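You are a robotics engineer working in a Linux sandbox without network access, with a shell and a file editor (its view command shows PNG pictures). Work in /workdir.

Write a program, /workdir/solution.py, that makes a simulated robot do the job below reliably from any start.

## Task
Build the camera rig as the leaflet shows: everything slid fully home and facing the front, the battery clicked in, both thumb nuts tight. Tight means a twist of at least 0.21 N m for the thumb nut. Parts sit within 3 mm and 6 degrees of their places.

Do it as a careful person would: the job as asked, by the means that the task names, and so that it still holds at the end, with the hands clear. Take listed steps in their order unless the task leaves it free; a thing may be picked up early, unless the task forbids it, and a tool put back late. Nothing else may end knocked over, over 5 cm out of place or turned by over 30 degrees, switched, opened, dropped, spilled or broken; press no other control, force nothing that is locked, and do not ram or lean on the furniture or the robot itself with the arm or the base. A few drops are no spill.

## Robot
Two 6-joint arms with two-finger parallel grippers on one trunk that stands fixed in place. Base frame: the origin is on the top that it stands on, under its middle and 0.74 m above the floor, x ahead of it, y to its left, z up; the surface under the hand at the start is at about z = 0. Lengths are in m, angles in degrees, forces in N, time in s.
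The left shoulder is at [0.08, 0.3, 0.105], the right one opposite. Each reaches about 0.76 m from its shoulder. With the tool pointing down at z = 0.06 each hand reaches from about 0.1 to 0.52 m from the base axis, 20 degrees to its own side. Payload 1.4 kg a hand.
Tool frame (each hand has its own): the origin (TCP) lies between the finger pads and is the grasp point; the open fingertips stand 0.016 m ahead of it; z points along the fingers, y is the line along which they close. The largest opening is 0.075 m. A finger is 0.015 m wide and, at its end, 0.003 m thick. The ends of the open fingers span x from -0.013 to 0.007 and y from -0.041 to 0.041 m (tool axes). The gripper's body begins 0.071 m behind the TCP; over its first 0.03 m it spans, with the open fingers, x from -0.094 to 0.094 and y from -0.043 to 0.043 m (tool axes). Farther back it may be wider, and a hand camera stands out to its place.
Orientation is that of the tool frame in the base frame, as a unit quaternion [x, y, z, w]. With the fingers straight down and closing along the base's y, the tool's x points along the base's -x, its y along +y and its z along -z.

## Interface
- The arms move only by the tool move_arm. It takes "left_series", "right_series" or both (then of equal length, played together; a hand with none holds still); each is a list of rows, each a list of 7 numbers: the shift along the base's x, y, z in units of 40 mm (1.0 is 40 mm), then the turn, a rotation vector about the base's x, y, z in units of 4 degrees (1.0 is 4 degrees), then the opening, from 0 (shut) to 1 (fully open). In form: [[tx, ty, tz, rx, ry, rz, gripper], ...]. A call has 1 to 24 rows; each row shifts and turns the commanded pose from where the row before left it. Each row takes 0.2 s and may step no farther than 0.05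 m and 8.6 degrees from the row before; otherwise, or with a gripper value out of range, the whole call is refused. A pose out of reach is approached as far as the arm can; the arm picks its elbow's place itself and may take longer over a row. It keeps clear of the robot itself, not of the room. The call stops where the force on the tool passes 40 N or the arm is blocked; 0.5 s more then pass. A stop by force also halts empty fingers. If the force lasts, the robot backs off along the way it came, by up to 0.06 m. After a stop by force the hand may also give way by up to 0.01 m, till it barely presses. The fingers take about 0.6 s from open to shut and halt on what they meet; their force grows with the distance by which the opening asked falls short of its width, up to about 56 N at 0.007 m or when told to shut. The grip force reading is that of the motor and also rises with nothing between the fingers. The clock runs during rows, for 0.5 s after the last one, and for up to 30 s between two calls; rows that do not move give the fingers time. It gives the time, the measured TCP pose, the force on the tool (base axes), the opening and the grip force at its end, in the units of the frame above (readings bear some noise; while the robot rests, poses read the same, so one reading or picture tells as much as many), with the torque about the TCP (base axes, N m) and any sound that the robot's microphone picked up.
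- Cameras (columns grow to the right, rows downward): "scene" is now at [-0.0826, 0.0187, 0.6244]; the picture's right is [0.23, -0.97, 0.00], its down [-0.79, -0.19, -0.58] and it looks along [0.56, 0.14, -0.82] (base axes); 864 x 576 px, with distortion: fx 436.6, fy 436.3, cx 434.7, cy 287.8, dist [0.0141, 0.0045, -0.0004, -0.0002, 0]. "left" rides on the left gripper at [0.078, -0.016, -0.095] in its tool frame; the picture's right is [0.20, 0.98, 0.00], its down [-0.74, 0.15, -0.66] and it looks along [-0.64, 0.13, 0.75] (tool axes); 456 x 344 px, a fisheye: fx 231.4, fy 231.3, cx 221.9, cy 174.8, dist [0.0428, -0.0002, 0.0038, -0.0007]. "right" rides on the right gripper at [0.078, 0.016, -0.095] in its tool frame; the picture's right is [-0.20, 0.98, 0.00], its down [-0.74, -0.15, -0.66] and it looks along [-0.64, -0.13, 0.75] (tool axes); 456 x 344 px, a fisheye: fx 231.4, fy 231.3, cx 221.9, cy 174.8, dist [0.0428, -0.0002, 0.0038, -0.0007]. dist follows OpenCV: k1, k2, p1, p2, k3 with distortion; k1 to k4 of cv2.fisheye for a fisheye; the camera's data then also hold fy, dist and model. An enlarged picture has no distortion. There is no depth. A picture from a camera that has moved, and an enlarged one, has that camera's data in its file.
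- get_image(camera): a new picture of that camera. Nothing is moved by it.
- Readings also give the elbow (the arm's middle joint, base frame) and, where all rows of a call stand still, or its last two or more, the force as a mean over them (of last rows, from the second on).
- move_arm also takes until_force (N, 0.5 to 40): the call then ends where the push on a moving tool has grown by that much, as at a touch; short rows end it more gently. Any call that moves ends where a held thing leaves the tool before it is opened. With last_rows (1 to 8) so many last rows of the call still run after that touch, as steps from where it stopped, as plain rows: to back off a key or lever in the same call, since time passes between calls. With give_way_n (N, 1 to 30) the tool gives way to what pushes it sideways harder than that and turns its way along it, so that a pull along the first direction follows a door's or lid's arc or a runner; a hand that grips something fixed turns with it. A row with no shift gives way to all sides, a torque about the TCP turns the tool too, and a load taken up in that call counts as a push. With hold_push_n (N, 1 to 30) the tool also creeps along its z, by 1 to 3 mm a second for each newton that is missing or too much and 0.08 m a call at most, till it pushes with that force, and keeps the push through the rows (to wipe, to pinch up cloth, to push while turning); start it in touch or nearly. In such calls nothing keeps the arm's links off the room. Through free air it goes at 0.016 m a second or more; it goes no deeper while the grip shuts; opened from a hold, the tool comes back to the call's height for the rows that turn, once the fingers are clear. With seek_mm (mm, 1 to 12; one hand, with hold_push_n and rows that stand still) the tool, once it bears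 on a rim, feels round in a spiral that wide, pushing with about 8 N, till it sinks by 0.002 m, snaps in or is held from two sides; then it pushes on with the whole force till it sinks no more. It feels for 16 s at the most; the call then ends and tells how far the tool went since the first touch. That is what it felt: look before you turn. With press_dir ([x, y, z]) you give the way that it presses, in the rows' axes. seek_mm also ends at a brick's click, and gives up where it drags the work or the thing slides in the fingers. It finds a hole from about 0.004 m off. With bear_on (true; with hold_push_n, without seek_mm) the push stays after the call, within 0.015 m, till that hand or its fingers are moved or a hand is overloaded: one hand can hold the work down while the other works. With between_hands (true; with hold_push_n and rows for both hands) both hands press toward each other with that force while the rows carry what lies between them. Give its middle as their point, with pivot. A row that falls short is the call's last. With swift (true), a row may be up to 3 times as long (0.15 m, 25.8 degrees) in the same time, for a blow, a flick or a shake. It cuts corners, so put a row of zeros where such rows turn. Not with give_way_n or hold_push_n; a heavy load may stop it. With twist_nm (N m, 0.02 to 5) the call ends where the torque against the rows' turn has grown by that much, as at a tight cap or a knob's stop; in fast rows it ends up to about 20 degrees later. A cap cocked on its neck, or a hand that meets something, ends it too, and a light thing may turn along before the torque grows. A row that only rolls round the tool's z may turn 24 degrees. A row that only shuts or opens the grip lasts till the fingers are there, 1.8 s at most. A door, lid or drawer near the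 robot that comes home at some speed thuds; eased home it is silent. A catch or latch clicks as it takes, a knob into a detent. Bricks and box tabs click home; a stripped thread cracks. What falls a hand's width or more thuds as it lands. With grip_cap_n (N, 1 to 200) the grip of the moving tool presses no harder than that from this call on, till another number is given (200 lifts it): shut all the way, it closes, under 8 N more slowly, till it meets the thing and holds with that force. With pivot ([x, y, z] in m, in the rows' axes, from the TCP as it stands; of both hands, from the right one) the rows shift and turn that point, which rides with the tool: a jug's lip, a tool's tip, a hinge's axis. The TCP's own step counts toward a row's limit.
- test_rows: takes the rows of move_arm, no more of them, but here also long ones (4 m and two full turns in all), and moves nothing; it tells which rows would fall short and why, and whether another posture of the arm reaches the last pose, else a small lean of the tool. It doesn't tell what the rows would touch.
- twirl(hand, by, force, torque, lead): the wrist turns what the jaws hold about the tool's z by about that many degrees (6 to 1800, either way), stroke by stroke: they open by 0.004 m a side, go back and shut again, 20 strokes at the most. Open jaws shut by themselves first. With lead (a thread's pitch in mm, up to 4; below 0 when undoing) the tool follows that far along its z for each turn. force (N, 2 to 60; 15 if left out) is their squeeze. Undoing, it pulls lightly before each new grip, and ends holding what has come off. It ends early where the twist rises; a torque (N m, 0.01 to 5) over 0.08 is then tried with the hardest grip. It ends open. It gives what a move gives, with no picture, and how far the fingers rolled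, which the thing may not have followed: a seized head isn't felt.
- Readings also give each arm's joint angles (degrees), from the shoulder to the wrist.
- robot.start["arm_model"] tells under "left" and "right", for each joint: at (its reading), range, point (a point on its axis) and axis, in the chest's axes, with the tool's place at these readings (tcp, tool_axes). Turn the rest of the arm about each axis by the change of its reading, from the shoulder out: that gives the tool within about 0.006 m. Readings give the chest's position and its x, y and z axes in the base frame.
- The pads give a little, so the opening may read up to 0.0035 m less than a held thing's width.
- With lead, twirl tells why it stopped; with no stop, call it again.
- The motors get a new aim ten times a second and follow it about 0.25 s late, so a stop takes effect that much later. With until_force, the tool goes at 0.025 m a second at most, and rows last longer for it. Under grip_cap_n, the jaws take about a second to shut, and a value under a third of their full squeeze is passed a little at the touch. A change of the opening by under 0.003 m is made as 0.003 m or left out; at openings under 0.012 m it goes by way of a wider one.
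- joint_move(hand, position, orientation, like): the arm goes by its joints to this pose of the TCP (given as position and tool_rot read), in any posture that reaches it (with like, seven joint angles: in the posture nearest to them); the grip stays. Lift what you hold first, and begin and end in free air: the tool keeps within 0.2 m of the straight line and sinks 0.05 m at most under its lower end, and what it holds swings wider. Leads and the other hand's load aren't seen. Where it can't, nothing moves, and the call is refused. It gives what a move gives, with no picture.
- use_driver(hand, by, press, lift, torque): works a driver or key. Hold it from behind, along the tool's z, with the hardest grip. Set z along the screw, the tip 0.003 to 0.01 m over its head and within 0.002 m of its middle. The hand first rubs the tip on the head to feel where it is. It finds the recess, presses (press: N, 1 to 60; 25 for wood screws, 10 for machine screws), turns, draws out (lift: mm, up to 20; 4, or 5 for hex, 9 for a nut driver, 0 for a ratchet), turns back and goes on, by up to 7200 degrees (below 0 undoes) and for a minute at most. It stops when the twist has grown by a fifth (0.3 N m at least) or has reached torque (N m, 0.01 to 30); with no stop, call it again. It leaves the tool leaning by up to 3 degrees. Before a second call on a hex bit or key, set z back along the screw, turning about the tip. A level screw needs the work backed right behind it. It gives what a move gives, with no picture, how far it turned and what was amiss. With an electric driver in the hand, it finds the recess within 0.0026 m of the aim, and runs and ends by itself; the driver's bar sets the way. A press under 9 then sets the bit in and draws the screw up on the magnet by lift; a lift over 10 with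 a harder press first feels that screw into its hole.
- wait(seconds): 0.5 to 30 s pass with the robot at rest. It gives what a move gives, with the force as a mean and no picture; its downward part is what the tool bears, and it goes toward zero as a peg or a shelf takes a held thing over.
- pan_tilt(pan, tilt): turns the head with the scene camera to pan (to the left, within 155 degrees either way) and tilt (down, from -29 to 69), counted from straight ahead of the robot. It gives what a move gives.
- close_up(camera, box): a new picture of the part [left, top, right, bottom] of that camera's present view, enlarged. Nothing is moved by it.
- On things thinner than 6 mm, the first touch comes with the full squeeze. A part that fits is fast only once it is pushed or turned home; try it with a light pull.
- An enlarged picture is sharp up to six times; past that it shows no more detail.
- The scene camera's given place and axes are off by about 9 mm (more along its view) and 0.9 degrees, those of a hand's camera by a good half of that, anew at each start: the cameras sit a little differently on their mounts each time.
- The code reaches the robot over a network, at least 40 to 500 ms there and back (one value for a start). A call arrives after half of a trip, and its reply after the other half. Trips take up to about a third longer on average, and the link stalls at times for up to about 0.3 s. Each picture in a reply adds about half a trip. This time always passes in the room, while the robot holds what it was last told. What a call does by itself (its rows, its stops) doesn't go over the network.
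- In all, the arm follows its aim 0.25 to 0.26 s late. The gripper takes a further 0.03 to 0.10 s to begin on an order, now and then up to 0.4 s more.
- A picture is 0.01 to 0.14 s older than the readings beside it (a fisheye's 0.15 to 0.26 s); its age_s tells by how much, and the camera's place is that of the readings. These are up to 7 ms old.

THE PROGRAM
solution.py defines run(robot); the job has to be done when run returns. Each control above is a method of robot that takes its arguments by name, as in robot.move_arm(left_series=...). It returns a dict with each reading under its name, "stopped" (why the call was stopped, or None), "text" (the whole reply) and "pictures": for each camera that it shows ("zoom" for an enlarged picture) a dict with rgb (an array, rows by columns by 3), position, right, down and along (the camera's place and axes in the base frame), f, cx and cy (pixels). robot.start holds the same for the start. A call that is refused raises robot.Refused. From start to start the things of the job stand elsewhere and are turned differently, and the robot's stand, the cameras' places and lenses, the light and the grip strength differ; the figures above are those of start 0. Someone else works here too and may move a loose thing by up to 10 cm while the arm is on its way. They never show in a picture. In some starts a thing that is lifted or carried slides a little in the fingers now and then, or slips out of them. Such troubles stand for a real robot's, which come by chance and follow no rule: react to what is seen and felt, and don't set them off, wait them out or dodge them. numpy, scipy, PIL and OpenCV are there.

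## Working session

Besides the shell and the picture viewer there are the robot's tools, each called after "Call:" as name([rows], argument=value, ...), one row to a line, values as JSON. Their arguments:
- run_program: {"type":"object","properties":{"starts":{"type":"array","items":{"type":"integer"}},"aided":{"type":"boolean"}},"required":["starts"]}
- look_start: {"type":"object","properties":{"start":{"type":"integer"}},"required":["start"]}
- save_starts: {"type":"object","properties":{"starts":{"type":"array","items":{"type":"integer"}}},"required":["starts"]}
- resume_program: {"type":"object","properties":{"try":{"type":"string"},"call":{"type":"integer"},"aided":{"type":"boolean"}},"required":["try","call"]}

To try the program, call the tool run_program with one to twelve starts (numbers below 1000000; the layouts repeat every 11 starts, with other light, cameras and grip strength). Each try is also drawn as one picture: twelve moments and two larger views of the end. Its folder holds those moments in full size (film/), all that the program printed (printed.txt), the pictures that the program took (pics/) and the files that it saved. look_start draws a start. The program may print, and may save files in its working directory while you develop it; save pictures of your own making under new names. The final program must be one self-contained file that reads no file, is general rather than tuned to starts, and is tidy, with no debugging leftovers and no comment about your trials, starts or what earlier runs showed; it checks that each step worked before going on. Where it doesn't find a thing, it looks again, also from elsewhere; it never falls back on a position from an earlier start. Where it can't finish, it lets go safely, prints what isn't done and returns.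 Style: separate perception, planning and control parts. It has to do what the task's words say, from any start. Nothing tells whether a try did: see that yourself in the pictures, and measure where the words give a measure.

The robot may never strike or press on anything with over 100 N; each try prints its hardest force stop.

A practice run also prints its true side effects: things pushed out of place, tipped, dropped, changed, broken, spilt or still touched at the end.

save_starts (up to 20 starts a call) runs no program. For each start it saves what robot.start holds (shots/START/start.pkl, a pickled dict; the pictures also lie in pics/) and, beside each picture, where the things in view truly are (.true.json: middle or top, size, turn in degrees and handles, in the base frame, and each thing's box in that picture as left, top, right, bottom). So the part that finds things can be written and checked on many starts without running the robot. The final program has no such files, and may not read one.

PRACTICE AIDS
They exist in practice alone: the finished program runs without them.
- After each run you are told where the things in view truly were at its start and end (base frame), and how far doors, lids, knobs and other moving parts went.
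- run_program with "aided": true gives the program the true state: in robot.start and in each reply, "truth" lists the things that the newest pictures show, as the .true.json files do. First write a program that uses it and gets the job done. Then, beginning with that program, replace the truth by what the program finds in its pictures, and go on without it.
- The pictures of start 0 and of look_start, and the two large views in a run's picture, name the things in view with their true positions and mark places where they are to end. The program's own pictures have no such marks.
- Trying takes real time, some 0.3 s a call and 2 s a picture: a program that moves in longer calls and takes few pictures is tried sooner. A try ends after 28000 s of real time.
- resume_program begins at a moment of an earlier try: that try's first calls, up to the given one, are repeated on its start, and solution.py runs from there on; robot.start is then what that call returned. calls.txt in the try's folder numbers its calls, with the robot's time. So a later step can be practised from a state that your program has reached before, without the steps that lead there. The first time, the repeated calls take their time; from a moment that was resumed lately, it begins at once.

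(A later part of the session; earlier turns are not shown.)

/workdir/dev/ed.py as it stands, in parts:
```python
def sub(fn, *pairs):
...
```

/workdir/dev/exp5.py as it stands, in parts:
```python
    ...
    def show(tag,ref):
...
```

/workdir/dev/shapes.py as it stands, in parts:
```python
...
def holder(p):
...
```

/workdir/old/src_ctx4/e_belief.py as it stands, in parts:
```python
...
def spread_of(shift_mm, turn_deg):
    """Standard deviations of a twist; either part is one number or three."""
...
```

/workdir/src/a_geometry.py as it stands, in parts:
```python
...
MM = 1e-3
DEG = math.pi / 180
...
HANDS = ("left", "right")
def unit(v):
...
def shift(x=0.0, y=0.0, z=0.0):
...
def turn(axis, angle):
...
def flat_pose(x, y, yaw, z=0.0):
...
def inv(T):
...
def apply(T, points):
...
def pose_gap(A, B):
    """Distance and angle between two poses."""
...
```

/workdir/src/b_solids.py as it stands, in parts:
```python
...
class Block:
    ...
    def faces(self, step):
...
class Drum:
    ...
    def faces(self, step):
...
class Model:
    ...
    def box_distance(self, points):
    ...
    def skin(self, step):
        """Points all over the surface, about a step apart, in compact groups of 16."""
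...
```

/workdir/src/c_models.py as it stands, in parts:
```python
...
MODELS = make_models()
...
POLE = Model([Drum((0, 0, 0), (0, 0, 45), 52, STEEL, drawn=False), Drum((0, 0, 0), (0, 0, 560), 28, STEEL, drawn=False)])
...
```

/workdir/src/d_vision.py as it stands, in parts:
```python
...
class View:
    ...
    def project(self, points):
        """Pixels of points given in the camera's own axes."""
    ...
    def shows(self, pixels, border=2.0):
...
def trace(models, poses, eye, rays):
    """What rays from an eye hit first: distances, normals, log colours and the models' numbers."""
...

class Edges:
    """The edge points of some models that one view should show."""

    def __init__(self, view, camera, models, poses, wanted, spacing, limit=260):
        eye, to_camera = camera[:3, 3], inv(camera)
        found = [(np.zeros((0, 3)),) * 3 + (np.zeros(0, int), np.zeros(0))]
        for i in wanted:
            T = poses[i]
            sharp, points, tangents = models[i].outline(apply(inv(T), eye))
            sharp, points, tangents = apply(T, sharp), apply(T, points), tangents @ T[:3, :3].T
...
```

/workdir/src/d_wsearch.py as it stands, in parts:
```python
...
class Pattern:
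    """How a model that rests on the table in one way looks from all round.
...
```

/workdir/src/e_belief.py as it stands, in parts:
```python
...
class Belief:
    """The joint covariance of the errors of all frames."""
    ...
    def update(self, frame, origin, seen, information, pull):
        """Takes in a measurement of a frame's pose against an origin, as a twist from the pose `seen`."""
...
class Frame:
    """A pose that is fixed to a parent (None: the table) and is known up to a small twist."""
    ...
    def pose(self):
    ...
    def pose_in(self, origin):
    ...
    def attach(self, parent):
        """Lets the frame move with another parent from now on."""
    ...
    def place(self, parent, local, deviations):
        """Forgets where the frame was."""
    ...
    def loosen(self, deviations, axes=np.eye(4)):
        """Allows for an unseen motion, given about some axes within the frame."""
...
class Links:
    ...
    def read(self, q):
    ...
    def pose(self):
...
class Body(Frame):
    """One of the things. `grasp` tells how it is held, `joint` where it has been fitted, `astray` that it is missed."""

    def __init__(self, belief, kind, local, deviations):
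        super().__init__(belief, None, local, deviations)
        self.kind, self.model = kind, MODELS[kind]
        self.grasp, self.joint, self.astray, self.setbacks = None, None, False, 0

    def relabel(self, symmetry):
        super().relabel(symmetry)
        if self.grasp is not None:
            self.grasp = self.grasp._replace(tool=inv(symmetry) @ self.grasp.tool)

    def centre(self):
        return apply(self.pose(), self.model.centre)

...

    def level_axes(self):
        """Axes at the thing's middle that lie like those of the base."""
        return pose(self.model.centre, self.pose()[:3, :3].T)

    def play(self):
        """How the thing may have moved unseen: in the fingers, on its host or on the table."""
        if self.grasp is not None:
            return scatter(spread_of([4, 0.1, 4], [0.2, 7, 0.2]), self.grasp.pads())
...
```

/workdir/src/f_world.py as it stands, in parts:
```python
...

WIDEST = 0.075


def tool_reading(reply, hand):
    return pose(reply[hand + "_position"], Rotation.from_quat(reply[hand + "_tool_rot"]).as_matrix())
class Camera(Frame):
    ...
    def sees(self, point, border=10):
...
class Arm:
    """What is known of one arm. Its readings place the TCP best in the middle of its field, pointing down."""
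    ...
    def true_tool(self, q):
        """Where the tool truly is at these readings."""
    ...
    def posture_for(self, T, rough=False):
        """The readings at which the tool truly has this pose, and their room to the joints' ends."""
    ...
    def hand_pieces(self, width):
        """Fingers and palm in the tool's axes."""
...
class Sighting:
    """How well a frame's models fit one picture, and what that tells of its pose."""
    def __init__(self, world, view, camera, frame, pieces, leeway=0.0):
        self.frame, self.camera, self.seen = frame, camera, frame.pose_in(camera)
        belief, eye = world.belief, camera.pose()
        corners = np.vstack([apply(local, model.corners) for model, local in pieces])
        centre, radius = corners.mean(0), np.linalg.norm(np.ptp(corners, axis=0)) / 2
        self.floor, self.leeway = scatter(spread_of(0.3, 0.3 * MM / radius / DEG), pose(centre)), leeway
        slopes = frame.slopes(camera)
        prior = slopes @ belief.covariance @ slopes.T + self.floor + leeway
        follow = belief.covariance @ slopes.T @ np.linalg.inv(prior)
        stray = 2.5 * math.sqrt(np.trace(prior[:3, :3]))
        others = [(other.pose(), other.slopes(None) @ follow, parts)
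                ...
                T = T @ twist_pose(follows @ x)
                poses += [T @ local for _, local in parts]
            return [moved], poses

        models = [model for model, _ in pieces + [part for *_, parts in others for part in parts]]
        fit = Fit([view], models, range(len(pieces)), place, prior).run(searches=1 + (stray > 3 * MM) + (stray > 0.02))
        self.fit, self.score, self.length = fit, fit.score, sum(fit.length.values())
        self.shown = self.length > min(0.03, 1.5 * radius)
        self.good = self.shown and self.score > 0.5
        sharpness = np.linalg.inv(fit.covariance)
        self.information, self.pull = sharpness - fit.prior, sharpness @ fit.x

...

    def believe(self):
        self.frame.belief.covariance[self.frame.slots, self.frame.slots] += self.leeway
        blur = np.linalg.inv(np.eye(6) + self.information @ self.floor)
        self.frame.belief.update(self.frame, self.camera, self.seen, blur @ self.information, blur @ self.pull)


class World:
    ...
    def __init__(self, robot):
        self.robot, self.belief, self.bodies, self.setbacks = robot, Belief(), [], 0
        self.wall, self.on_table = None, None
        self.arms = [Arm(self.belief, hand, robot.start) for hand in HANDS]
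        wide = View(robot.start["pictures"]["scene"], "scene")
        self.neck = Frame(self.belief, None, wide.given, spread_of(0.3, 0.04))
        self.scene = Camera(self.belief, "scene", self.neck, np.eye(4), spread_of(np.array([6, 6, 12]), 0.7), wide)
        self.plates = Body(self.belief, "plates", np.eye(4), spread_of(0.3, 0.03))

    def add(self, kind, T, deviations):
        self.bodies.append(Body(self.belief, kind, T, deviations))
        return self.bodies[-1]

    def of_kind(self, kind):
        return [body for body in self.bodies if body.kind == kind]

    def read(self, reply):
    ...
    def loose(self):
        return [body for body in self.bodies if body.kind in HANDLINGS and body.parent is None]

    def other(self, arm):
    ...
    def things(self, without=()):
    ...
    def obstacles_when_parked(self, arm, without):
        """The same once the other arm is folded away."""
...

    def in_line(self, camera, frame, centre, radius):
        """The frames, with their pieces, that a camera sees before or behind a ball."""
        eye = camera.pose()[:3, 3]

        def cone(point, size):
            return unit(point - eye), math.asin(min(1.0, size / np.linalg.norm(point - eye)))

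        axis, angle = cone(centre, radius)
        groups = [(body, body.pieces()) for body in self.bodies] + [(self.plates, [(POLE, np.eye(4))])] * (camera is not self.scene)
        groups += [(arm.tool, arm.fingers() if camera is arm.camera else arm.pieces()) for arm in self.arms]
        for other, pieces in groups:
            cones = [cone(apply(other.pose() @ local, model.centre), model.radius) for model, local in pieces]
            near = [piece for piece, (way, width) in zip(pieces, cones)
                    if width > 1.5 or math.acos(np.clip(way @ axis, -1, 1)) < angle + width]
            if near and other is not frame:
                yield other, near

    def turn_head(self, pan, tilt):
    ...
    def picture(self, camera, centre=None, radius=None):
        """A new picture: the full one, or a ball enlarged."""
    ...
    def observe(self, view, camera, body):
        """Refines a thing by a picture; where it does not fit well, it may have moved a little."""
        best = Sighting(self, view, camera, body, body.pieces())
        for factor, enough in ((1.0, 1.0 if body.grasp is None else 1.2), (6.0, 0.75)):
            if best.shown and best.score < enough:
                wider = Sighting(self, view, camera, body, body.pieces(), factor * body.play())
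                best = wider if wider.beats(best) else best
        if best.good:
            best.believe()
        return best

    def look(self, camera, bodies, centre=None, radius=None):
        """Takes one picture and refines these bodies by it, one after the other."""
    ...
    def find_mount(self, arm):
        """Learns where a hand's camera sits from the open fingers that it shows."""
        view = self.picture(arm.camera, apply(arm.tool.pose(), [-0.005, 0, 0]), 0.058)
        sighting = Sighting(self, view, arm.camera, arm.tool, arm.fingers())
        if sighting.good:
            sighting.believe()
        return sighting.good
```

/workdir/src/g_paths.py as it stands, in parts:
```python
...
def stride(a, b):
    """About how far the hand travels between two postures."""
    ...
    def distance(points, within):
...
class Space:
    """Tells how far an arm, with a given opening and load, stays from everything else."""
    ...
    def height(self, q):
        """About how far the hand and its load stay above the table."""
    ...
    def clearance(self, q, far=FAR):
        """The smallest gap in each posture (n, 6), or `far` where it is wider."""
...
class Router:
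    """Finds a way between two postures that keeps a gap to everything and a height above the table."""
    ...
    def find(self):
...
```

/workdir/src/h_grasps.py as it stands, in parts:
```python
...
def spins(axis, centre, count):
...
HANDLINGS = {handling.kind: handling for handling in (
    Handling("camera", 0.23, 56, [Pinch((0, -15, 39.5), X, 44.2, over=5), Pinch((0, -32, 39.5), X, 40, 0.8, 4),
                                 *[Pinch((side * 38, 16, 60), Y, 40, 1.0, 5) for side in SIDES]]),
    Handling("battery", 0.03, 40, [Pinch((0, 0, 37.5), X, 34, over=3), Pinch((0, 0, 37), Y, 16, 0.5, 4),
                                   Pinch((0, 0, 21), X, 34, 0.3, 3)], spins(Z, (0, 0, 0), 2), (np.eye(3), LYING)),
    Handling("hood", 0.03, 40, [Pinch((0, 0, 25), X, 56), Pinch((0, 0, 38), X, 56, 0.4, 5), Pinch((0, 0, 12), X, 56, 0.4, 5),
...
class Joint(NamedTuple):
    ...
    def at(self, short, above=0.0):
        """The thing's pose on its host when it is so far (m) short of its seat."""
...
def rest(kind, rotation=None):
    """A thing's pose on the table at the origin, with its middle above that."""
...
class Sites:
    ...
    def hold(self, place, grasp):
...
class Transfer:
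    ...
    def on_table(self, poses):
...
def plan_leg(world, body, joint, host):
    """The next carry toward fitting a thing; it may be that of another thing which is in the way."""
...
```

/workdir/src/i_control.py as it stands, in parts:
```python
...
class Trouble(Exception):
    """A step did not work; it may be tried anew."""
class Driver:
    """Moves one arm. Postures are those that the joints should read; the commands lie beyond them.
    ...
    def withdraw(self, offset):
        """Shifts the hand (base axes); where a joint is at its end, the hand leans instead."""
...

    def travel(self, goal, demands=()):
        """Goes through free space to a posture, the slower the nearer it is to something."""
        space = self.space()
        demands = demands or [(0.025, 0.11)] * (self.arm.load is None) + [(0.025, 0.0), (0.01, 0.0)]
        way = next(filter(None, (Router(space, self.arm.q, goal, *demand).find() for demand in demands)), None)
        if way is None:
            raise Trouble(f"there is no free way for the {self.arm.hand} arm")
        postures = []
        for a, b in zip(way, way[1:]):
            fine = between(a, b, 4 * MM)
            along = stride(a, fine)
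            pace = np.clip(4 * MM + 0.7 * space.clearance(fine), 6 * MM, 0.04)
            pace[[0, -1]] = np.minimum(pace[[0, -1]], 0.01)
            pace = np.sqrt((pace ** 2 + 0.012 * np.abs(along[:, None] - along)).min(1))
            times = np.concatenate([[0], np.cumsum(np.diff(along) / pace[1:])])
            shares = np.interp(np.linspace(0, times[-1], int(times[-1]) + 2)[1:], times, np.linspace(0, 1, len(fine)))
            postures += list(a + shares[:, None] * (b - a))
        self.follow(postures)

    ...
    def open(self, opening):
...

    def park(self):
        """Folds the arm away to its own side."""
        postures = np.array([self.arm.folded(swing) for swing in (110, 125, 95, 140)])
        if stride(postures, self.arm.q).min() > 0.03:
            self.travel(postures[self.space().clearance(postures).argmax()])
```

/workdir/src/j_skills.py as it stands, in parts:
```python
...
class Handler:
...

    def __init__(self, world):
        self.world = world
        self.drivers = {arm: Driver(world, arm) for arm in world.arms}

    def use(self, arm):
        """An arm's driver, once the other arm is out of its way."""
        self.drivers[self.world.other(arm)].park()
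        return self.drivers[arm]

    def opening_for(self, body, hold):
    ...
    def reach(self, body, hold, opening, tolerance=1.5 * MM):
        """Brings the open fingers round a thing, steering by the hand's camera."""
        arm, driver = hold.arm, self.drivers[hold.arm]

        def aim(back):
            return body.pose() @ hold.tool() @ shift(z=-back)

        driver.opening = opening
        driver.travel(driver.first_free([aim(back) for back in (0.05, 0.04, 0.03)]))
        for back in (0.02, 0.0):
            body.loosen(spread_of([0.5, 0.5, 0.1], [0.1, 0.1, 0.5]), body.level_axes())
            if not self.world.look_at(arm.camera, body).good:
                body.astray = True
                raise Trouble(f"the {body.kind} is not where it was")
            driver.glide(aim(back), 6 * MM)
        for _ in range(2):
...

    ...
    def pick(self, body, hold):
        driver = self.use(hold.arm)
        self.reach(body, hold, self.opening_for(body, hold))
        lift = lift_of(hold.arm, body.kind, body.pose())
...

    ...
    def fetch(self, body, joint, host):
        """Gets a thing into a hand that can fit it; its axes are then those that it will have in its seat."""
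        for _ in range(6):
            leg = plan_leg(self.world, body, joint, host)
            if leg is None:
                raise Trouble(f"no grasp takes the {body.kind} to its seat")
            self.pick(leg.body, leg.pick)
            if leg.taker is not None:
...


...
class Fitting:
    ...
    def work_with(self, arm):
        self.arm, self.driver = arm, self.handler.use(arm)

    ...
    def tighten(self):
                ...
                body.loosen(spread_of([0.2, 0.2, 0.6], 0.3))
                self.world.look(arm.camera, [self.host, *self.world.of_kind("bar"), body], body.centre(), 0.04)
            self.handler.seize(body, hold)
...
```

```bash
cd /workdir && cp -r src src_ctx6 && cat dev/ed.py dev/env.py && python3 - <<'E'
exec(open('dev/ed.py').read())
sub('src/e_belief.py','''    """One of the things. `grasp` tells how it is held, `joint` where it has been fitted, `astray` that it is missed."""

    def __init__(self, belief, kind, local, deviations):
        super().__init__(belief, None, local, deviations)
        self.kind, self.model = kind, MODELS[kind]
        self.grasp, self.joint, self.astray, self.setbacks = None, None, False, 0
''','''    """One of the things. `grasp` tells how it is held and `joint` where it has been fitted.

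    A thing is `astray` till it is found, and `tumbled` if it may lie in any way.
    Its `certainty` is the evidence against its facing another way.
    """

    def __init__(self, belief, kind, local, deviations):
        super().__init__(belief, None, local, deviations)
        self.kind, self.model = kind, MODELS[kind]
        self.grasp, self.joint, self.setbacks = None, None, 0
        self.astray, self.tumbled, self.certainty = True, False, 0.0
''')
sub('src/e_belief.py','''    def level_axes(self):
        """Axes at the thing's middle that lie like those of the base."""
        return pose(self.model.centre, self.pose()[:3, :3].T)
''','''    def level_axes(self):
        """Axes at the thing's middle that lie like those of the base."""
        return pose(self.model.centre, self.pose()[:3, :3].T)

    def was_seen(self):
        return self.centre()[2] > -0.5
''')
sub('src/f_world.py','''WIDEST = 0.075
''','''WIDEST = 0.075
INVENTORY = ("stand", "easel", "holder", "filter", "camera", "battery", "hood", "grip", "grip", "bar", "nut", "nut",
             "light", "microphone", "windshield")
''',
'''        self.good = self.shown and self.score > 0.5
''','''        self.good = self.shown and self.score > 0.5
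        self.evidence = (self.score - 0.65) * self.length / (6 * MM)
''',
'''    def believe(self):
        self.frame.belief.covariance[self.frame.slots, self.frame.slots] += self.leeway
        blur = np.linalg.inv(np.eye(6) + self.information @ self.floor)
        self.frame.belief.update(self.frame, self.camera, self.seen, blur @ self.information, blur @ self.pull)
''','''    def believe(self, frame):
        frame.belief.covariance[frame.slots, frame.slots] += self.leeway
        blur = np.linalg.inv(np.eye(6) + self.information @ self.floor)
        frame.belief.update(frame, self.camera, self.seen, blur @ self.information, blur @ self.pull)
''',
'''        self.frame, self.camera, self.seen = frame, camera, frame.pose_in(camera)
''','''        self.camera, self.seen = camera, frame.pose_in(camera)
''',
'''        self.robot, self.belief, self.bodies, self.setbacks = robot, Belief(), [], 0
        self.wall, self.on_table = None, None
        self.arms = [Arm(self.belief, hand, robot.start) for hand in HANDS]
''','''        self.robot, self.belief, self.setbacks = robot, Belief(), 0
        self.arms = [Arm(self.belief, hand, robot.start) for hand in HANDS]
        self.bodies = [Body(self.belief, kind, shift(z=-2), np.zeros(6)) for kind in INVENTORY]
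        self.on_table = [arm.kinematics.base[:2] for arm in self.arms]
''',
'''    def add(self, kind, T, deviations):
        self.bodies.append(Body(self.belief, kind, T, deviations))
        return self.bodies[-1]

    def of_kind(self, kind):
        return [body for body in self.bodies if body.kind == kind]
''','''    @property
    def wall(self):
        """A plane just behind the easel, past which no arm goes."""
        easel = self.the("easel")
        T = easel.pose() if easel.was_seen() else flat_pose(0.8, 0, -math.pi / 2)
        return np.append(-T[:3, 1], T[:3, 1] @ T[:3, 3] + 0.2)

    def the(self, kind):
        return next(body for body in self.bodies if body.kind == kind)

    def known(self):
        return [body for body in self.bodies if not body.astray]

    def missing(self):
        return [body for body in self.bodies if body.astray]

    def lose(self, body):
        """Marks a thing as missed; the filter and its holder go together."""
        pair = self.the("filter"), self.the("holder")
        together = body in pair and not pair[0].tumbled and np.linalg.norm(pair[0].centre() - pair[1].centre()) < 0.04
        for missed in pair if together else [body]:
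            missed.astray = True
''',
'''        return [body for body in self.bodies if body.kind in HANDLINGS and body.parent is None]
''','''        return [body for body in self.known() if body.kind in HANDLINGS and body.parent is None]
''',
'''    def in_line(self, camera, frame, centre, radius):
''','''    def in_view(self, camera):
        """The frames, with their pieces, that a camera may show."""
        groups = [(body, body.pieces()) for body in self.known()]
        groups += [(self.plates, [(POLE, np.eye(4))])] * (camera is not self.scene)
        return groups + [(arm.tool, arm.fingers() if camera is arm.camera else arm.pieces()) for arm in self.arms]

    def screens(self, camera, without=None):
        """Models and poses of all that may hide something from a camera."""
        return [(model, frame.pose() @ local) for frame, pieces in self.in_view(camera) if frame is not without
                for model, local in pieces]

    def in_line(self, camera, frame, centre, radius):
''',
'''        groups = [(body, body.pieces()) for body in self.bodies] + [(self.plates, [(POLE, np.eye(4))])] * (camera is not self.scene)
        groups += [(arm.tool, arm.fingers() if camera is arm.camera else arm.pieces()) for arm in self.arms]
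        for other, pieces in groups:
''','''        for other, pieces in self.in_view(camera):
''',
'''            best.believe()
''','''            best.believe(body)
''',
'''            sighting.believe()
''','''            sighting.believe(arm.tool)
''')
sub('src/d_vision.py','''class Edges:
''','''def unhidden(screens, eye, points):
    """Whether nothing of some placed models stands between an eye and points."""
    return trace(*zip(*screens), eye, unit(points - eye))[0] > np.linalg.norm(points - eye, axis=1) - 2 * MM


class Edges:
''')
E
cat > src/f_xfinder.py <<'E'


# =====================================================================================
# Perception: finding the things that are astray
# =====================================================================================

IN_HOLDER = shift(z=5 * MM)


def resting_turns(kind):
    """The turns in which a thing can lie on the table, but for its symmetries."""
    model, spins_ = MODELS[kind], symmetries_of(kind)[:, :3, :3]
    middle, planes = model.skin(7 * MM).mean((0, 1)), ConvexHull(model.corners).equations
    heights = -(planes[:, :3] @ middle + planes[:, 3])
    downs = []
    for i in np.argsort(heights):
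        stable = (planes[:, :3] @ (middle + heights[i] * planes[i, :3]) + planes[:, 3]).max() < 0.3 * MM
        if stable and all((spins_ @ down @ planes[i, :3]).max() < math.cos(20 * DEG) for down in downs):
            downs.append(planes[i, :3])
    return [Rotation.align_vectors([-Z], [down])[0].as_matrix() for down in downs]


def symmetries_of(kind):
    if kind in HANDLINGS:
        return HANDLINGS[kind].symmetries
    return spins(Z, (0, 0, 0), 2 if kind.endswith("holder") else 1)


def alike(kind, A, B, angle):
    """Whether two poses show a thing in about the same place and way."""
    model = MODELS[kind]
    cosine = (np.trace(A[:3, :3].T @ B[:3, :3] @ symmetries_of(kind)[:, :3, :3], axis1=1, axis2=2).max() - 1) / 2
    return cosine > math.cos(angle) and np.linalg.norm(apply(A, model.centre) - apply(B, model.centre)) < angle * model.radius


class Trial(NamedTuple):
    """A guess that has been fitted to a picture."""
    body: Body
    guess: Guess
    sighting: Sighting
    evidence: float


class Finder:
    """Guesses from full pictures where things are, and tries the guesses on enlarged ones."""

    PROMISING, CONVINCING, FITTING, SURE = 0.2, 0.25, 0.7, 8.0
    FIELD = np.array([(x, y, 0.02) for x in np.arange(-0.04, 0.85, 0.04) for y in np.arange(-0.84, 0.85, 0.04)])

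    def __init__(self, world):
        self.world, self.patterns = world, {}
        self.probe = Frame(world.belief, None, np.eye(4), np.zeros(6))
        self.unseen = np.ones(len(self.FIELD))

    def within_reach(self, points, slack):
        bases = np.array([arm.kinematics.base for arm in self.world.arms])
        return (np.linalg.norm(points[:, None] - bases, axis=2).min(1) < 0.85 + slack) & (points[:, 0] > -0.1)

    def shape_of(self, body):
        """The name of the model by which a thing is searched."""
        filter_ = self.world.the("filter")
        return "filled_holder" if body.kind == "holder" and filter_.astray and not filter_.tumbled else body.kind

    def patterns_of(self, body):
        shape = self.shape_of(body)
        if (shape, body.tumbled) not in self.patterns:
            if shape not in HANDLINGS:
                poses = [np.eye(4)]
            else:
                poses = [rest(shape, R) for R in (resting_turns(shape) if body.tumbled else HANDLINGS[shape].rests)]
            repeats = [np.isclose(symmetries_of(shape)[:, :3, :3] @ T[2, :3] @ T[2, :3], 1, atol=0.01).sum() for T in poses]
            self.patterns[shape, body.tumbled] = [Pattern(MODELS[shape], T, 360 // count if count < 3 else 1)
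                                                  for T, count in zip(poses, repeats)]
        return self.patterns[shape, body.tumbled]

    def guesses(self, body, view, camera_pose, allowed):
        found = [guess for pattern in self.patterns_of(body) for guess in pattern.search(view, camera_pose, allowed)]
        return sorted(found, key=lambda guess: -guess.score)

    def plausible(self, body, T, eye, screens):
        """Whether a thing could stand at a pose, and would show from an eye."""
        world, model = self.world, MODELS[self.shape_of(body)]
        centre, points = apply(T, model.centre), apply(T, model.skin(14 * MM)[:, ::4].reshape(-1, 3))
        if body.kind == "easel":
            stand = world.the("stand")
            return not stand.astray and np.linalg.norm(T[:3, 3] - stand.pose()[:3, 3]) > 0.15
        for other in world.known():
            if other is not body and other.model.distance(apply(inv(other.pose()), centre[None]))[0] < 8 * MM:
                return False
        return np.append(centre, 1) @ world.wall > 0 and unhidden(screens, eye, points).mean() > 0.5

    def try_pose(self, view, camera, model, parent, T, deviations):
        self.probe.place(parent, T, np.zeros(6))
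        self.probe.loosen(deviations, pose(model.centre, self.probe.pose()[:3, :3].T))
        return Sighting(self.world, view, camera, self.probe, [(model, np.eye(4))])

    def trials(self, body, view, camera, centre):
        """The fits of the likeliest poses of a thing round a point, and of the best one turned about."""
        shape = self.shape_of(body)
        model, chosen = MODELS[shape], []

        def near(points, slack):
            return np.linalg.norm((points - centre)[:, :2], axis=1) < 0.02 + 0.2 * model.radius + slack

        def add(guess):
            if not any(alike(shape, guess.pose, other.pose, 25 * DEG) for other in chosen):
                chosen.append(guess)

        guesses = self.guesses(body, view, camera.pose(), near)
        for guess in guesses[:200]:
            if guess.score > 0.6 * guesses[0].score and len(chosen) < 3 + 4 * body.tumbled:
                add(guess)
        if chosen:
            middle = pose(apply(chosen[0].pose, model.centre))
            add(chosen[0]._replace(pose=middle @ turn(Z, math.pi) @ inv(middle) @ chosen[0].pose))
        tilt = 4 * body.tumbled
        deviations = spread_of([2.5, 2.5, 0.1 + 0.3 * tilt], [0.1 + tilt, 0.1 + tilt, 6])
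        sightings = [self.try_pose(view, camera, model, None, guess.pose, deviations) for guess in chosen]
        return [Trial(body, guess, sighting, sighting.evidence) for guess, sighting in zip(chosen, sightings) if sighting.shown]

    def accept(self, trial, rivals):
        world, body, T = self.world, trial.body, trial.guess.pose
        filled, tilt = self.shape_of(body) != body.kind, 4 * body.tumbled
        body.place(None, T, np.zeros(6))
        body.loosen(spread_of([40, 40, 0.15 + 0.3 * tilt], [0.1 + tilt, 0.1 + tilt, 20]), body.level_axes())
        trial.sighting.believe(body)
        body.astray, body.joint = False, None
        body.certainty = min([trial.evidence - rival.evidence for rival in rivals] + [2 * self.SURE])
        world.on_table.append(body.centre()[:2])
        if filled:
            filter_ = world.the("filter")
            filter_.place(body, IN_HOLDER, spread_of([0.7, 0.4, 0.4], [0.7, 0.3, 0.5]))
            filter_.attach(None)
            filter_.astray, filter_.certainty = False, body.certainty

    def examine(self, camera, bodies, centre, bias=None):
        """Decides by an enlarged picture which of some things stands at a point, and how.

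        A bias is a pose and the evidence that there is for it already.
        """
        view = self.world.picture(camera, centre, max(body.model.radius for body in bodies) + 0.025)
        trials = [trial for body in bodies for trial in self.trials(body, view, camera, centre)]
        if bias is not None:
            trials = [trial._replace(evidence=trial.evidence + bias[1] * alike(trial.body.kind, trial.guess.pose, bias[0], 45 * DEG))
                      for trial in trials]
        best = max(trials, key=lambda trial: trial.evidence, default=None)
        if best is None or best.guess.score < self.CONVINCING or best.sighting.score < self.FITTING:
            return False
        self.accept(best, [trial for trial in trials if trial.body is not best.body
                           or not alike(best.body.kind, trial.guess.pose, best.guess.pose, 45 * DEG)])
        return True

    def reconsider(self, camera, body):
        """Weighs once more which way a thing faces."""
        body.astray = True
        self.examine(camera, [body], body.centre(), (body.pose(), body.certainty))
        body.astray = False

    def recall(self, camera, body):
        """Looks for a missed thing where it was, farther home on its host, and for the filter in its holder."""
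        places = [(body.parent, body.local)]
        if body.joint is not None:
            places += [(body.parent, body.joint.at(short * MM)) for short in {0, body.joint.last_stretch}]
        if body.kind == "filter" and not self.world.the("holder").astray:
            places.append((self.world.the("holder"), IN_HOLDER))
        best = None
        for parent, local in places:
            centre = apply(local if parent is None else parent.pose() @ local, body.model.centre)
            if camera is self.world.scene or camera.sees(centre, 30):
                view = self.world.picture(camera, centre, body.model.radius + 0.025)
                sighting = self.try_pose(view, camera, body.model, parent, local, spread_of(2.5, 2))
                if sighting.shown and sighting.score > 0.85 and (best is None or sighting.evidence > best[0].evidence):
                    best = sighting, parent, local
        if best is not None:
            body.place(*best[1:], spread_of(4, 3))
            best[0].believe(body)
            body.attach(None if body.joint is None else body.parent)
            body.astray = False

    def search(self, camera, shots, bodies):
        """Searches full pictures, each given with its camera's pose, for some missed things."""
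        for body in bodies:
            if body.was_seen():
                self.recall(camera, body)
        leads = [(guess, body.kind, T[:3, 3]) for body in {body.kind: body for body in bodies if body.astray}.values()
                 for view, T in shots for guess in self.guesses(body, view, T, self.within_reach)[:100]
                 if guess.score > self.PROMISING]
        leads.sort(key=lambda lead: (lead[1] != "stand", -lead[0].score))
        centres = np.array([apply(guess.pose, MODELS[kind].centre) for guess, kind, _ in leads]).reshape(-1, 3)
        open_, failures = np.ones(len(leads), bool), dict.fromkeys(INVENTORY, 0)
        for i, (guess, kind, eye) in enumerate(leads):
            wanted = {body.kind: body for body in bodies if body.astray}
            if not (open_[i] and kind in wanted and failures[kind] < 3):
                continue
            close = np.linalg.norm((centres - centres[i])[:, :2], axis=1) < 0.015 + 0.2 * MODELS[kind].radius
            kinds = {leads[j][1] for j in np.flatnonzero(close & open_) if leads[j][0].score > 0.6 * guess.score}
            open_ &= ~(close & np.array([lead[1] == kind and np.array_equal(lead[2], eye) for lead in leads]))
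            if self.plausible(wanted[kind], guess.pose, eye, self.world.screens(camera)):
                open_ &= ~(close & np.array([lead[1] in kinds for lead in leads]))
                failures[kind] += not self.examine(camera, [wanted[other] for other in sorted(kinds & set(wanted))], centres[i])
        for view, T in shots:
            local = apply(inv(T), self.FIELD)
            shown = view.shows(view.project(local), 15) & (local[:, 2] > 0.05)
            shown &= np.linalg.norm(local, axis=1) < 2.3 * T[2, 3]
            self.unseen[shown & unhidden(self.world.screens(camera), T[:3, 3], self.FIELD)] *= 0.15

    def check(self, view, camera, bodies):
        """Refines things by a full picture; those that neither it nor an enlarged one shows in their places are missed."""
        for body in bodies:
            if camera.sees(body.centre(), 20) and not body.astray:
                sighting = self.world.observe(view, camera, body)
                if sighting.shown and not sighting.good and sighting.length > 3 * body.model.radius:
                    sighting = self.world.look_at(camera, body)
                    if sighting.shown and not sighting.good:
                        self.world.lose(body)

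    def prospects(self):
        """How likely each point of the field is to show something that is missed."""
        world, likely = self.world, np.zeros(len(self.FIELD))
        for body in world.missing():
            middle, width = (body.centre(), 0.1) if body.was_seen() else (world.the("stand").centre(), 0.45)
            likely += 1 / (1 + (np.linalg.norm((self.FIELD - middle)[:, :2], axis=1) / width) ** 8)
        for body in world.known():
            likely *= body.model.box_distance(apply(inv(body.pose()), self.FIELD * [1, 1, 0])) > 0.01
        return likely * self.unseen * self.within_reach(self.FIELD, 0) * (self.FIELD @ world.wall[:3] + world.wall[3] > 0.15)
E
cat > src/h_looks.py <<'E'


# =====================================================================================
# Planning: where to look from
# =====================================================================================

def plan_lookout(world, arms, points, weights, distance, gap, subject=None, earlier=()):
    """An arm, and a posture high in free air, from which its camera sees the most of some points.

    They are best seen from about the given distance, and not from the side of an earlier eye.
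    """
    random, options = np.random.default_rng([world.setbacks, len(earlier), len(points)]), []
    heaviest = np.argsort(-weights)[:120]
    points, weights = points[heaviest], weights[heaviest] / weights[heaviest].sum()
    middle = weights @ points
    for arm in arms:
        limits = np.array([110, 180, 180, 180, 50, 110]) * DEG
        low, high = np.maximum(arm.kinematics.low + 10 * DEG, -limits), np.minimum(arm.kinematics.high - 10 * DEG, limits)
        q = random.uniform(low, high, (40000, 6))
        tools = arm.true_tool(q)
        fits = (tools[:, 2, 3] > 0.15) & (tools[:, 2, 3] < 0.35) & (tools[:, 2, 2] < 0)
        q, tools = q[fits], tools[fits]
        cameras = tools @ arm.camera.local
        ways = points - cameras[:, None, :3, 3]
        lengths = np.linalg.norm(ways, axis=2)
        ways /= lengths[..., None]
        ahead = unit(cameras[:, :3, 2] - 0.15 * cameras[:, :3, 1])
        worth = np.clip(((ways @ ahead[..., None])[..., 0] - 0.78) / 0.1, 0, 1) * (ways[..., 2] < -0.45) * (ways[..., 2] > -0.97)
        worth *= weights / (1 + (lengths / distance) ** 4)
        for eye in earlier:
            worth *= np.clip(np.linalg.norm(unit(cameras[:, :3, 3] - middle) - unit(eye - middle), axis=1) / 0.7, 0.05, 1)[:, None]
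        worth /= (1 + 0.3 * stride(arm.q, q))[:, None]
        space = Space(arm, world.obstacles_when_parked(arm, []), world.wall, WIDEST)
        best = np.argsort(-worth.sum(1))[:400]
        best = best[space.height(q[best]) > 0.15][:200]
        screens = [(body.model, body.pose()) for body in world.known() if body is not subject] + [(POLE, np.eye(4))]
        for i in best[space.clearance(q[best], gap + MM) > gap][:20] if len(best) else ():
            fingers = [(model, tools[i] @ local) for model, local in arm.hand_pieces(WIDEST)[:2]]
            options.append((worth[i] @ unhidden(screens + fingers, cameras[i, :3, 3], points), arm, q[i]))
    return [option[1:] for option in sorted(options, key=lambda option: -option[0]) if option[0] > 0]
E
cat > src/i_scout.py <<'E'


# =====================================================================================
# Control: looking about
# =====================================================================================

class Scout:
    """Moves the head and the hands' cameras about to find the things and to check on them."""

    CAUTIOUS = ((0.06, 0.13), (0.035, 0.12), (0.02, 0.1))

    def __init__(self, world, drivers):
        self.world, self.drivers, self.finder = world, drivers, Finder(world)

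    def survey(self, bodies, tilt=52):
        world = self.world
        self.finder.search(world.scene, [(world.turn_head(pan, tilt), world.scene.pose()) for pan in (45, -45, 0)], bodies)

    def go_to_lookout(self, lookouts):
        """Brings a hand to the best of some lookouts that it can get to."""
        for arm, q in lookouts[:4]:
            driver = self.drivers.use(arm)
            driver.opening = WIDEST
            if driver.way_to(q, self.CAUTIOUS) is not None:
                driver.travel(q, self.CAUTIOUS)
                return arm
        return None

    def look_at(self, body, arms, distance, gap, earlier):
        """Brings a hand to where its camera sees a thing well, from a new side."""
        points = apply(body.pose(), body.model.skin(14 * MM)[:, 0])
        arm = self.go_to_lookout(plan_lookout(self.world, arms, points, np.ones(len(points)), distance, gap, body, earlier))
        if arm is not None:
            earlier.append(arm.camera.pose()[:3, 3])
        return arm

    def look_round(self, arm, view, reach=0.5):
        """Checks the things on the table that a hand's camera shows, and searches for those that are missed."""
        world, camera = self.world, arm.camera
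        distances = {body: np.linalg.norm(body.centre() - camera.pose()[:3, 3]) for body in world.known()
                     if body.parent is None and body.kind != "easel"}
        self.finder.check(view, camera, [body for body in sorted(distances, key=distances.get) if distances[body] < reach])
        if world.missing():
            self.finder.search(camera, [(view, camera.pose())], world.missing())

    def calibrate(self, arm):
        """Learns an arm's errors from how its camera sees the stand and the things round it."""
        world, stand, earlier, fitted = self.world, self.world.the("stand"), [], 0
        for _ in range(6):
            if self.look_at(stand, [arm], 0.45, 0.07 if fitted == 0 else 0.05, earlier) is None:
                continue
            view = world.picture(arm.camera)
            sighting = Sighting(world, view, arm.camera, stand, stand.pieces())
            if sighting.score > 0.75 and sighting.length > 0.6:
                sighting.believe(stand)
                self.look_round(arm, view)
                fitted += 1
                if fitted == 2:
                    break
        if not fitted:
            raise Trouble(f"the {arm.hand} hand's camera does not find the stand")

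    def start(self):
        """Gets to know the cameras, the arms and the table."""
        world = self.world
        for side, arm in zip((1, -1), world.arms):
            world.find_mount(arm)
            world.look(world.scene, [world.plates], np.array([0.06, side * 0.23, 0]), 0.07)
        landmarks = [world.the("stand"), world.the("easel")]
        self.survey(landmarks, 48)
        for driver in self.drivers.values():
            driver.withdraw(0.07 * Z)
        if landmarks[0].astray:
            self.survey([body for body in landmarks if body.astray], 42)
        for driver in self.drivers.values():
            driver.park(self.CAUTIOUS)
        self.survey(world.missing())
        if landmarks[0].astray:
            raise Trouble("the stand is not to be seen")
        for arm in world.arms:
            self.calibrate(arm)

    def find_missing(self, rounds):
        """Looks from place after place till nothing is missed."""
        world, earlier = self.world, []
        for round_ in range(rounds):
            if not world.missing():
                break
            if round_ == 5:
                self.finder.unseen[:] = 1
                for body in world.missing():
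                    body.tumbled = body.kind in HANDLINGS
            if round_ % 4 == 1:
                self.survey(world.missing())
                continue
            lookouts = plan_lookout(world, world.arms, Finder.FIELD, self.finder.prospects() + 1e-9, 0.45, 0.05, None, earlier[-2:])
            arm = self.go_to_lookout(lookouts)
            if arm is not None:
                earlier.append(arm.camera.pose()[:3, 3])
                self.look_round(arm, world.picture(arm.camera))
        self.finder.unseen[:] = 1

    def overlook(self, body, hold):
        """Looks from above a grasp at a thing and its neighbours; tells whether all is as it was planned for."""
        world, arm, driver = self.world, hold.arm, self.drivers.use(hold.arm)
        before = {other: other.pose() for other in world.known() if np.linalg.norm(other.centre() - body.centre()) < 0.2}
        tool = body.pose() @ hold.tool() @ shift(z=-0.05)
        driver.opening = WIDEST
        driver.travel(plan_overlook(driver.space(), tool))
        self.look_round(arm, world.picture(arm.camera), 0.35)
        earlier = [arm.camera.pose()[:3, 3]]
        for attempt in range(3):
            if body.astray or body.certainty > Finder.SURE:
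                break
            looker = self.look_at(body, world.arms, 0.3, 0.03, earlier) if attempt else arm
            if looker is not None:
                self.finder.reconsider(looker.camera, body)
        body.certainty = 2 * Finder.SURE
        gaps = np.array([pose_gap(T, other.pose()) for other, T in before.items()])
        return not any(other.astray for other in before) and (gaps < [8 * MM, 8 * DEG]).all()
E
cat >> src/h_looks.py <<'E'


def plan_overlook(space, tool):
    """A posture above a tool's pose, clear of the things on the table if that can be had."""
    arm = space.arm
    inward = unit((arm.kinematics.base - tool[:3, 3]) * [1, 1, 0])
    rise = max(0.0, 0.125 - space.height(arm.posture_for(tool[None])[0])[0])
    postures, costs = [], []
    for share, nearer in itertools.product((1.0, 0.7, 0.4, 0.0), (0.0, 0.04)):
        q = arm.posture_for(pose(share * rise * Z + nearer * inward) @ tool)[0]
        postures.append(np.clip(q, arm.kinematics.low + 4 * DEG, arm.kinematics.high - 4 * DEG))
        costs.append(0.05 * (1 - share) + 0.2 * nearer + 0.2 * stride(q, postures[-1]))
    postures = np.array(postures)
    return postures[(np.array(costs) - 3 * space.clearance(postures, 0.025)).argmin()]
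E
python3 - <<'E'
exec(open('/workdir/dev/ed.py').read())
sub('/workdir/src/i_control.py','''    def travel(self, goal, demands=()):
        """Goes through free space to a posture, the slower the nearer it is to something."""
        space = self.space()
        demands = demands or [(0.025, 0.11)] * (self.arm.load is None) + [(0.025, 0.0), (0.01, 0.0)]
        way = next(filter(None, (Router(space, self.arm.q, goal, *demand).find() for demand in demands)), None)
        if way is None:
''','''    def way_to(self, goal, demands):
        """A way to a posture that keeps the first gap and height of some that it can."""
        space = self.space()
        demands = demands or [(0.025, 0.11)] * (self.arm.load is None) + [(0.025, 0.0), (0.01, 0.0)]
        return next(filter(None, (Router(space, self.arm.q, goal, *demand).find() for demand in demands)), None)

    def travel(self, goal, demands=()):
        """Goes through free space to a posture, the slower the nearer it is to something."""
        space, way = self.space(), self.way_to(goal, demands)
        if way is None:
''','''    def park(self):
''','''    def park(self, demands=()):
''','''            self.travel(postures[self.space().clearance(postures).argmax()])
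''','''            self.travel(postures[self.space().clearance(postures).argmax()], demands)


class Drivers(dict):
    """The drivers of both arms."""

    def __init__(self, world):
        super().__init__({arm: Driver(world, arm) for arm in world.arms})

    def use(self, arm):
        """An arm's driver, once the other arm is out of its way."""
        for other, driver in self.items():
            if other is not arm:
                driver.park()
        return self[arm]
''')
sub('/workdir/src/j_skills.py','''    def __init__(self, world):
        self.world = world
        self.drivers = {arm: Driver(world, arm) for arm in world.arms}

    def use(self, arm):
        """An arm's driver, once the other arm is out of its way."""
        self.drivers[self.world.other(arm)].park()
        return self.drivers[arm]
''','''    def __init__(self, world, drivers, scout):
        self.world, self.drivers, self.scout = world, drivers, scout
''','''                body.astray = True
                raise Trouble(f"the {body.kind} is not where it was")''','''                self.world.lose(body)
                raise Trouble(f"the {body.kind} is not where it was")''',
'''        driver = self.use(hold.arm)
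''','''        driver = self.drivers.use(hold.arm)
''','''            body.astray = True
            raise Trouble(f"the {body.kind} does not stand''','''            body.astray = body.tumbled = True
            raise Trouble(f"the {body.kind} does not stand''',
'''        for _ in range(6):
            leg = plan_leg(self.world, body, joint, host)
            if leg is None:
                raise Trouble(f"no grasp takes the {body.kind} to its seat")
''','''        for _ in range(10):
            if body.astray:
                raise Trouble(f"the {body.kind} is not where it was")
            leg = plan_leg(self.world, body, joint, host)
            if leg is None:
                raise Trouble(f"no grasp takes the {body.kind} to its seat")
            if not self.scout.overlook(leg.body, leg.pick):
                self.scout.find_missing(4)
                continue
''','''self.handler.use(arm)''','''self.handler.drivers.use(arm)''',
'''[self.host, *self.world.of_kind("bar"), body]''','''[self.host, self.world.the("bar"), body]''',
'''            body.astray = True
            raise Trouble(f"the {self.joint.name} is not to be seen''','''            body.astray = body.tumbled = True
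            raise Trouble(f"the {self.joint.name} is not to be seen''')
E
grep -n "of_kind\|\.add(" src/*.py
```

```text
def sub(fn, *pairs):
    s=open(fn).read()
    for a,b in zip(pairs[::2],pairs[1::2]):
        assert s.count(a)==1,(fn,s.count(a),a)
        s=s.replace(a,b)
    open(fn,'w').write(s)
def cut(fn,a,b,new):
    s=open(fn).read(); i=s.index(a); j=s.index(b,i) if b else len(s)
    open(fn,'w').write(s[:i]+new+s[j:])
import os,glob
os.environ['OPENBLAS_NUM_THREADS']='1'
for f in sorted(glob.glob('src/*.py')): exec(compile(open(f).read(),f,'exec'))
from rect import *
import time,sys
np.set_printoptions(precision=2,suppress=True,linewidth=170)
def mkview(p,cam):
    return View(dict(p,rgb=cv2.imdecode(p['jpg'],1)),cam)
def overlay(view,cam,models,poses,wanted,crop=True,size=380,g=.6):
    im=gam(view.rgb[:,:,::-1],g).copy(); e=Edges(view,cam,models,poses,wanted,3,2000)
    if not len(e.pixels): return np.zeros((size,size,3),'u1')
    lo,hi=e.pixels.min(0),e.pixels.max(0); c=(lo+hi)/2; w=(hi-lo).max()*1.15+10
    if not crop: c=view.size/2; w=view.size.max()
    s=size/w; M=np.array([[s,0,size/2-c[0]*s],[0,s,size/2-c[1]*s]])
    if s<.8: im=cv2.GaussianBlur(im,(0,0),.4/s)
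    im=cv2.warpAffine(im,M,(size,size),flags=cv2.INTER_CUBIC)
    for p in e.pixels*s+M[:,2]:
        x,y=int(round(p[0])),int(round(p[1]))
        if 0<=x<size and 0<=y<size: im[y,x]=(255,0,255)
    return im
def kind(n): return {'leaflet':'easel'}.get(n.split()[-1],n.split()[-1])
def truepose(t):
    n=kind(t['name']); T=flat_pose(*t['centre'][:2],t['yaw']*DEG,.005 if n=='filter' else 0)
    return n,T
def toolof(r,h): return pose(r[h+'_position'],Rotation.from_quat(r[h+'_tool_rot']).as_matrix())
src/e_belief.py:66:        self.slots = belief.add(self, deviations)
src/e_belief.py:130:        self.slots = belief.add(self, DEG * np.array([0.4, 0.4, 0.7, 2.5, 1.4, 2.5, 0, 0.02, 0.03, 0.2, 0.3, 0.4]))
```

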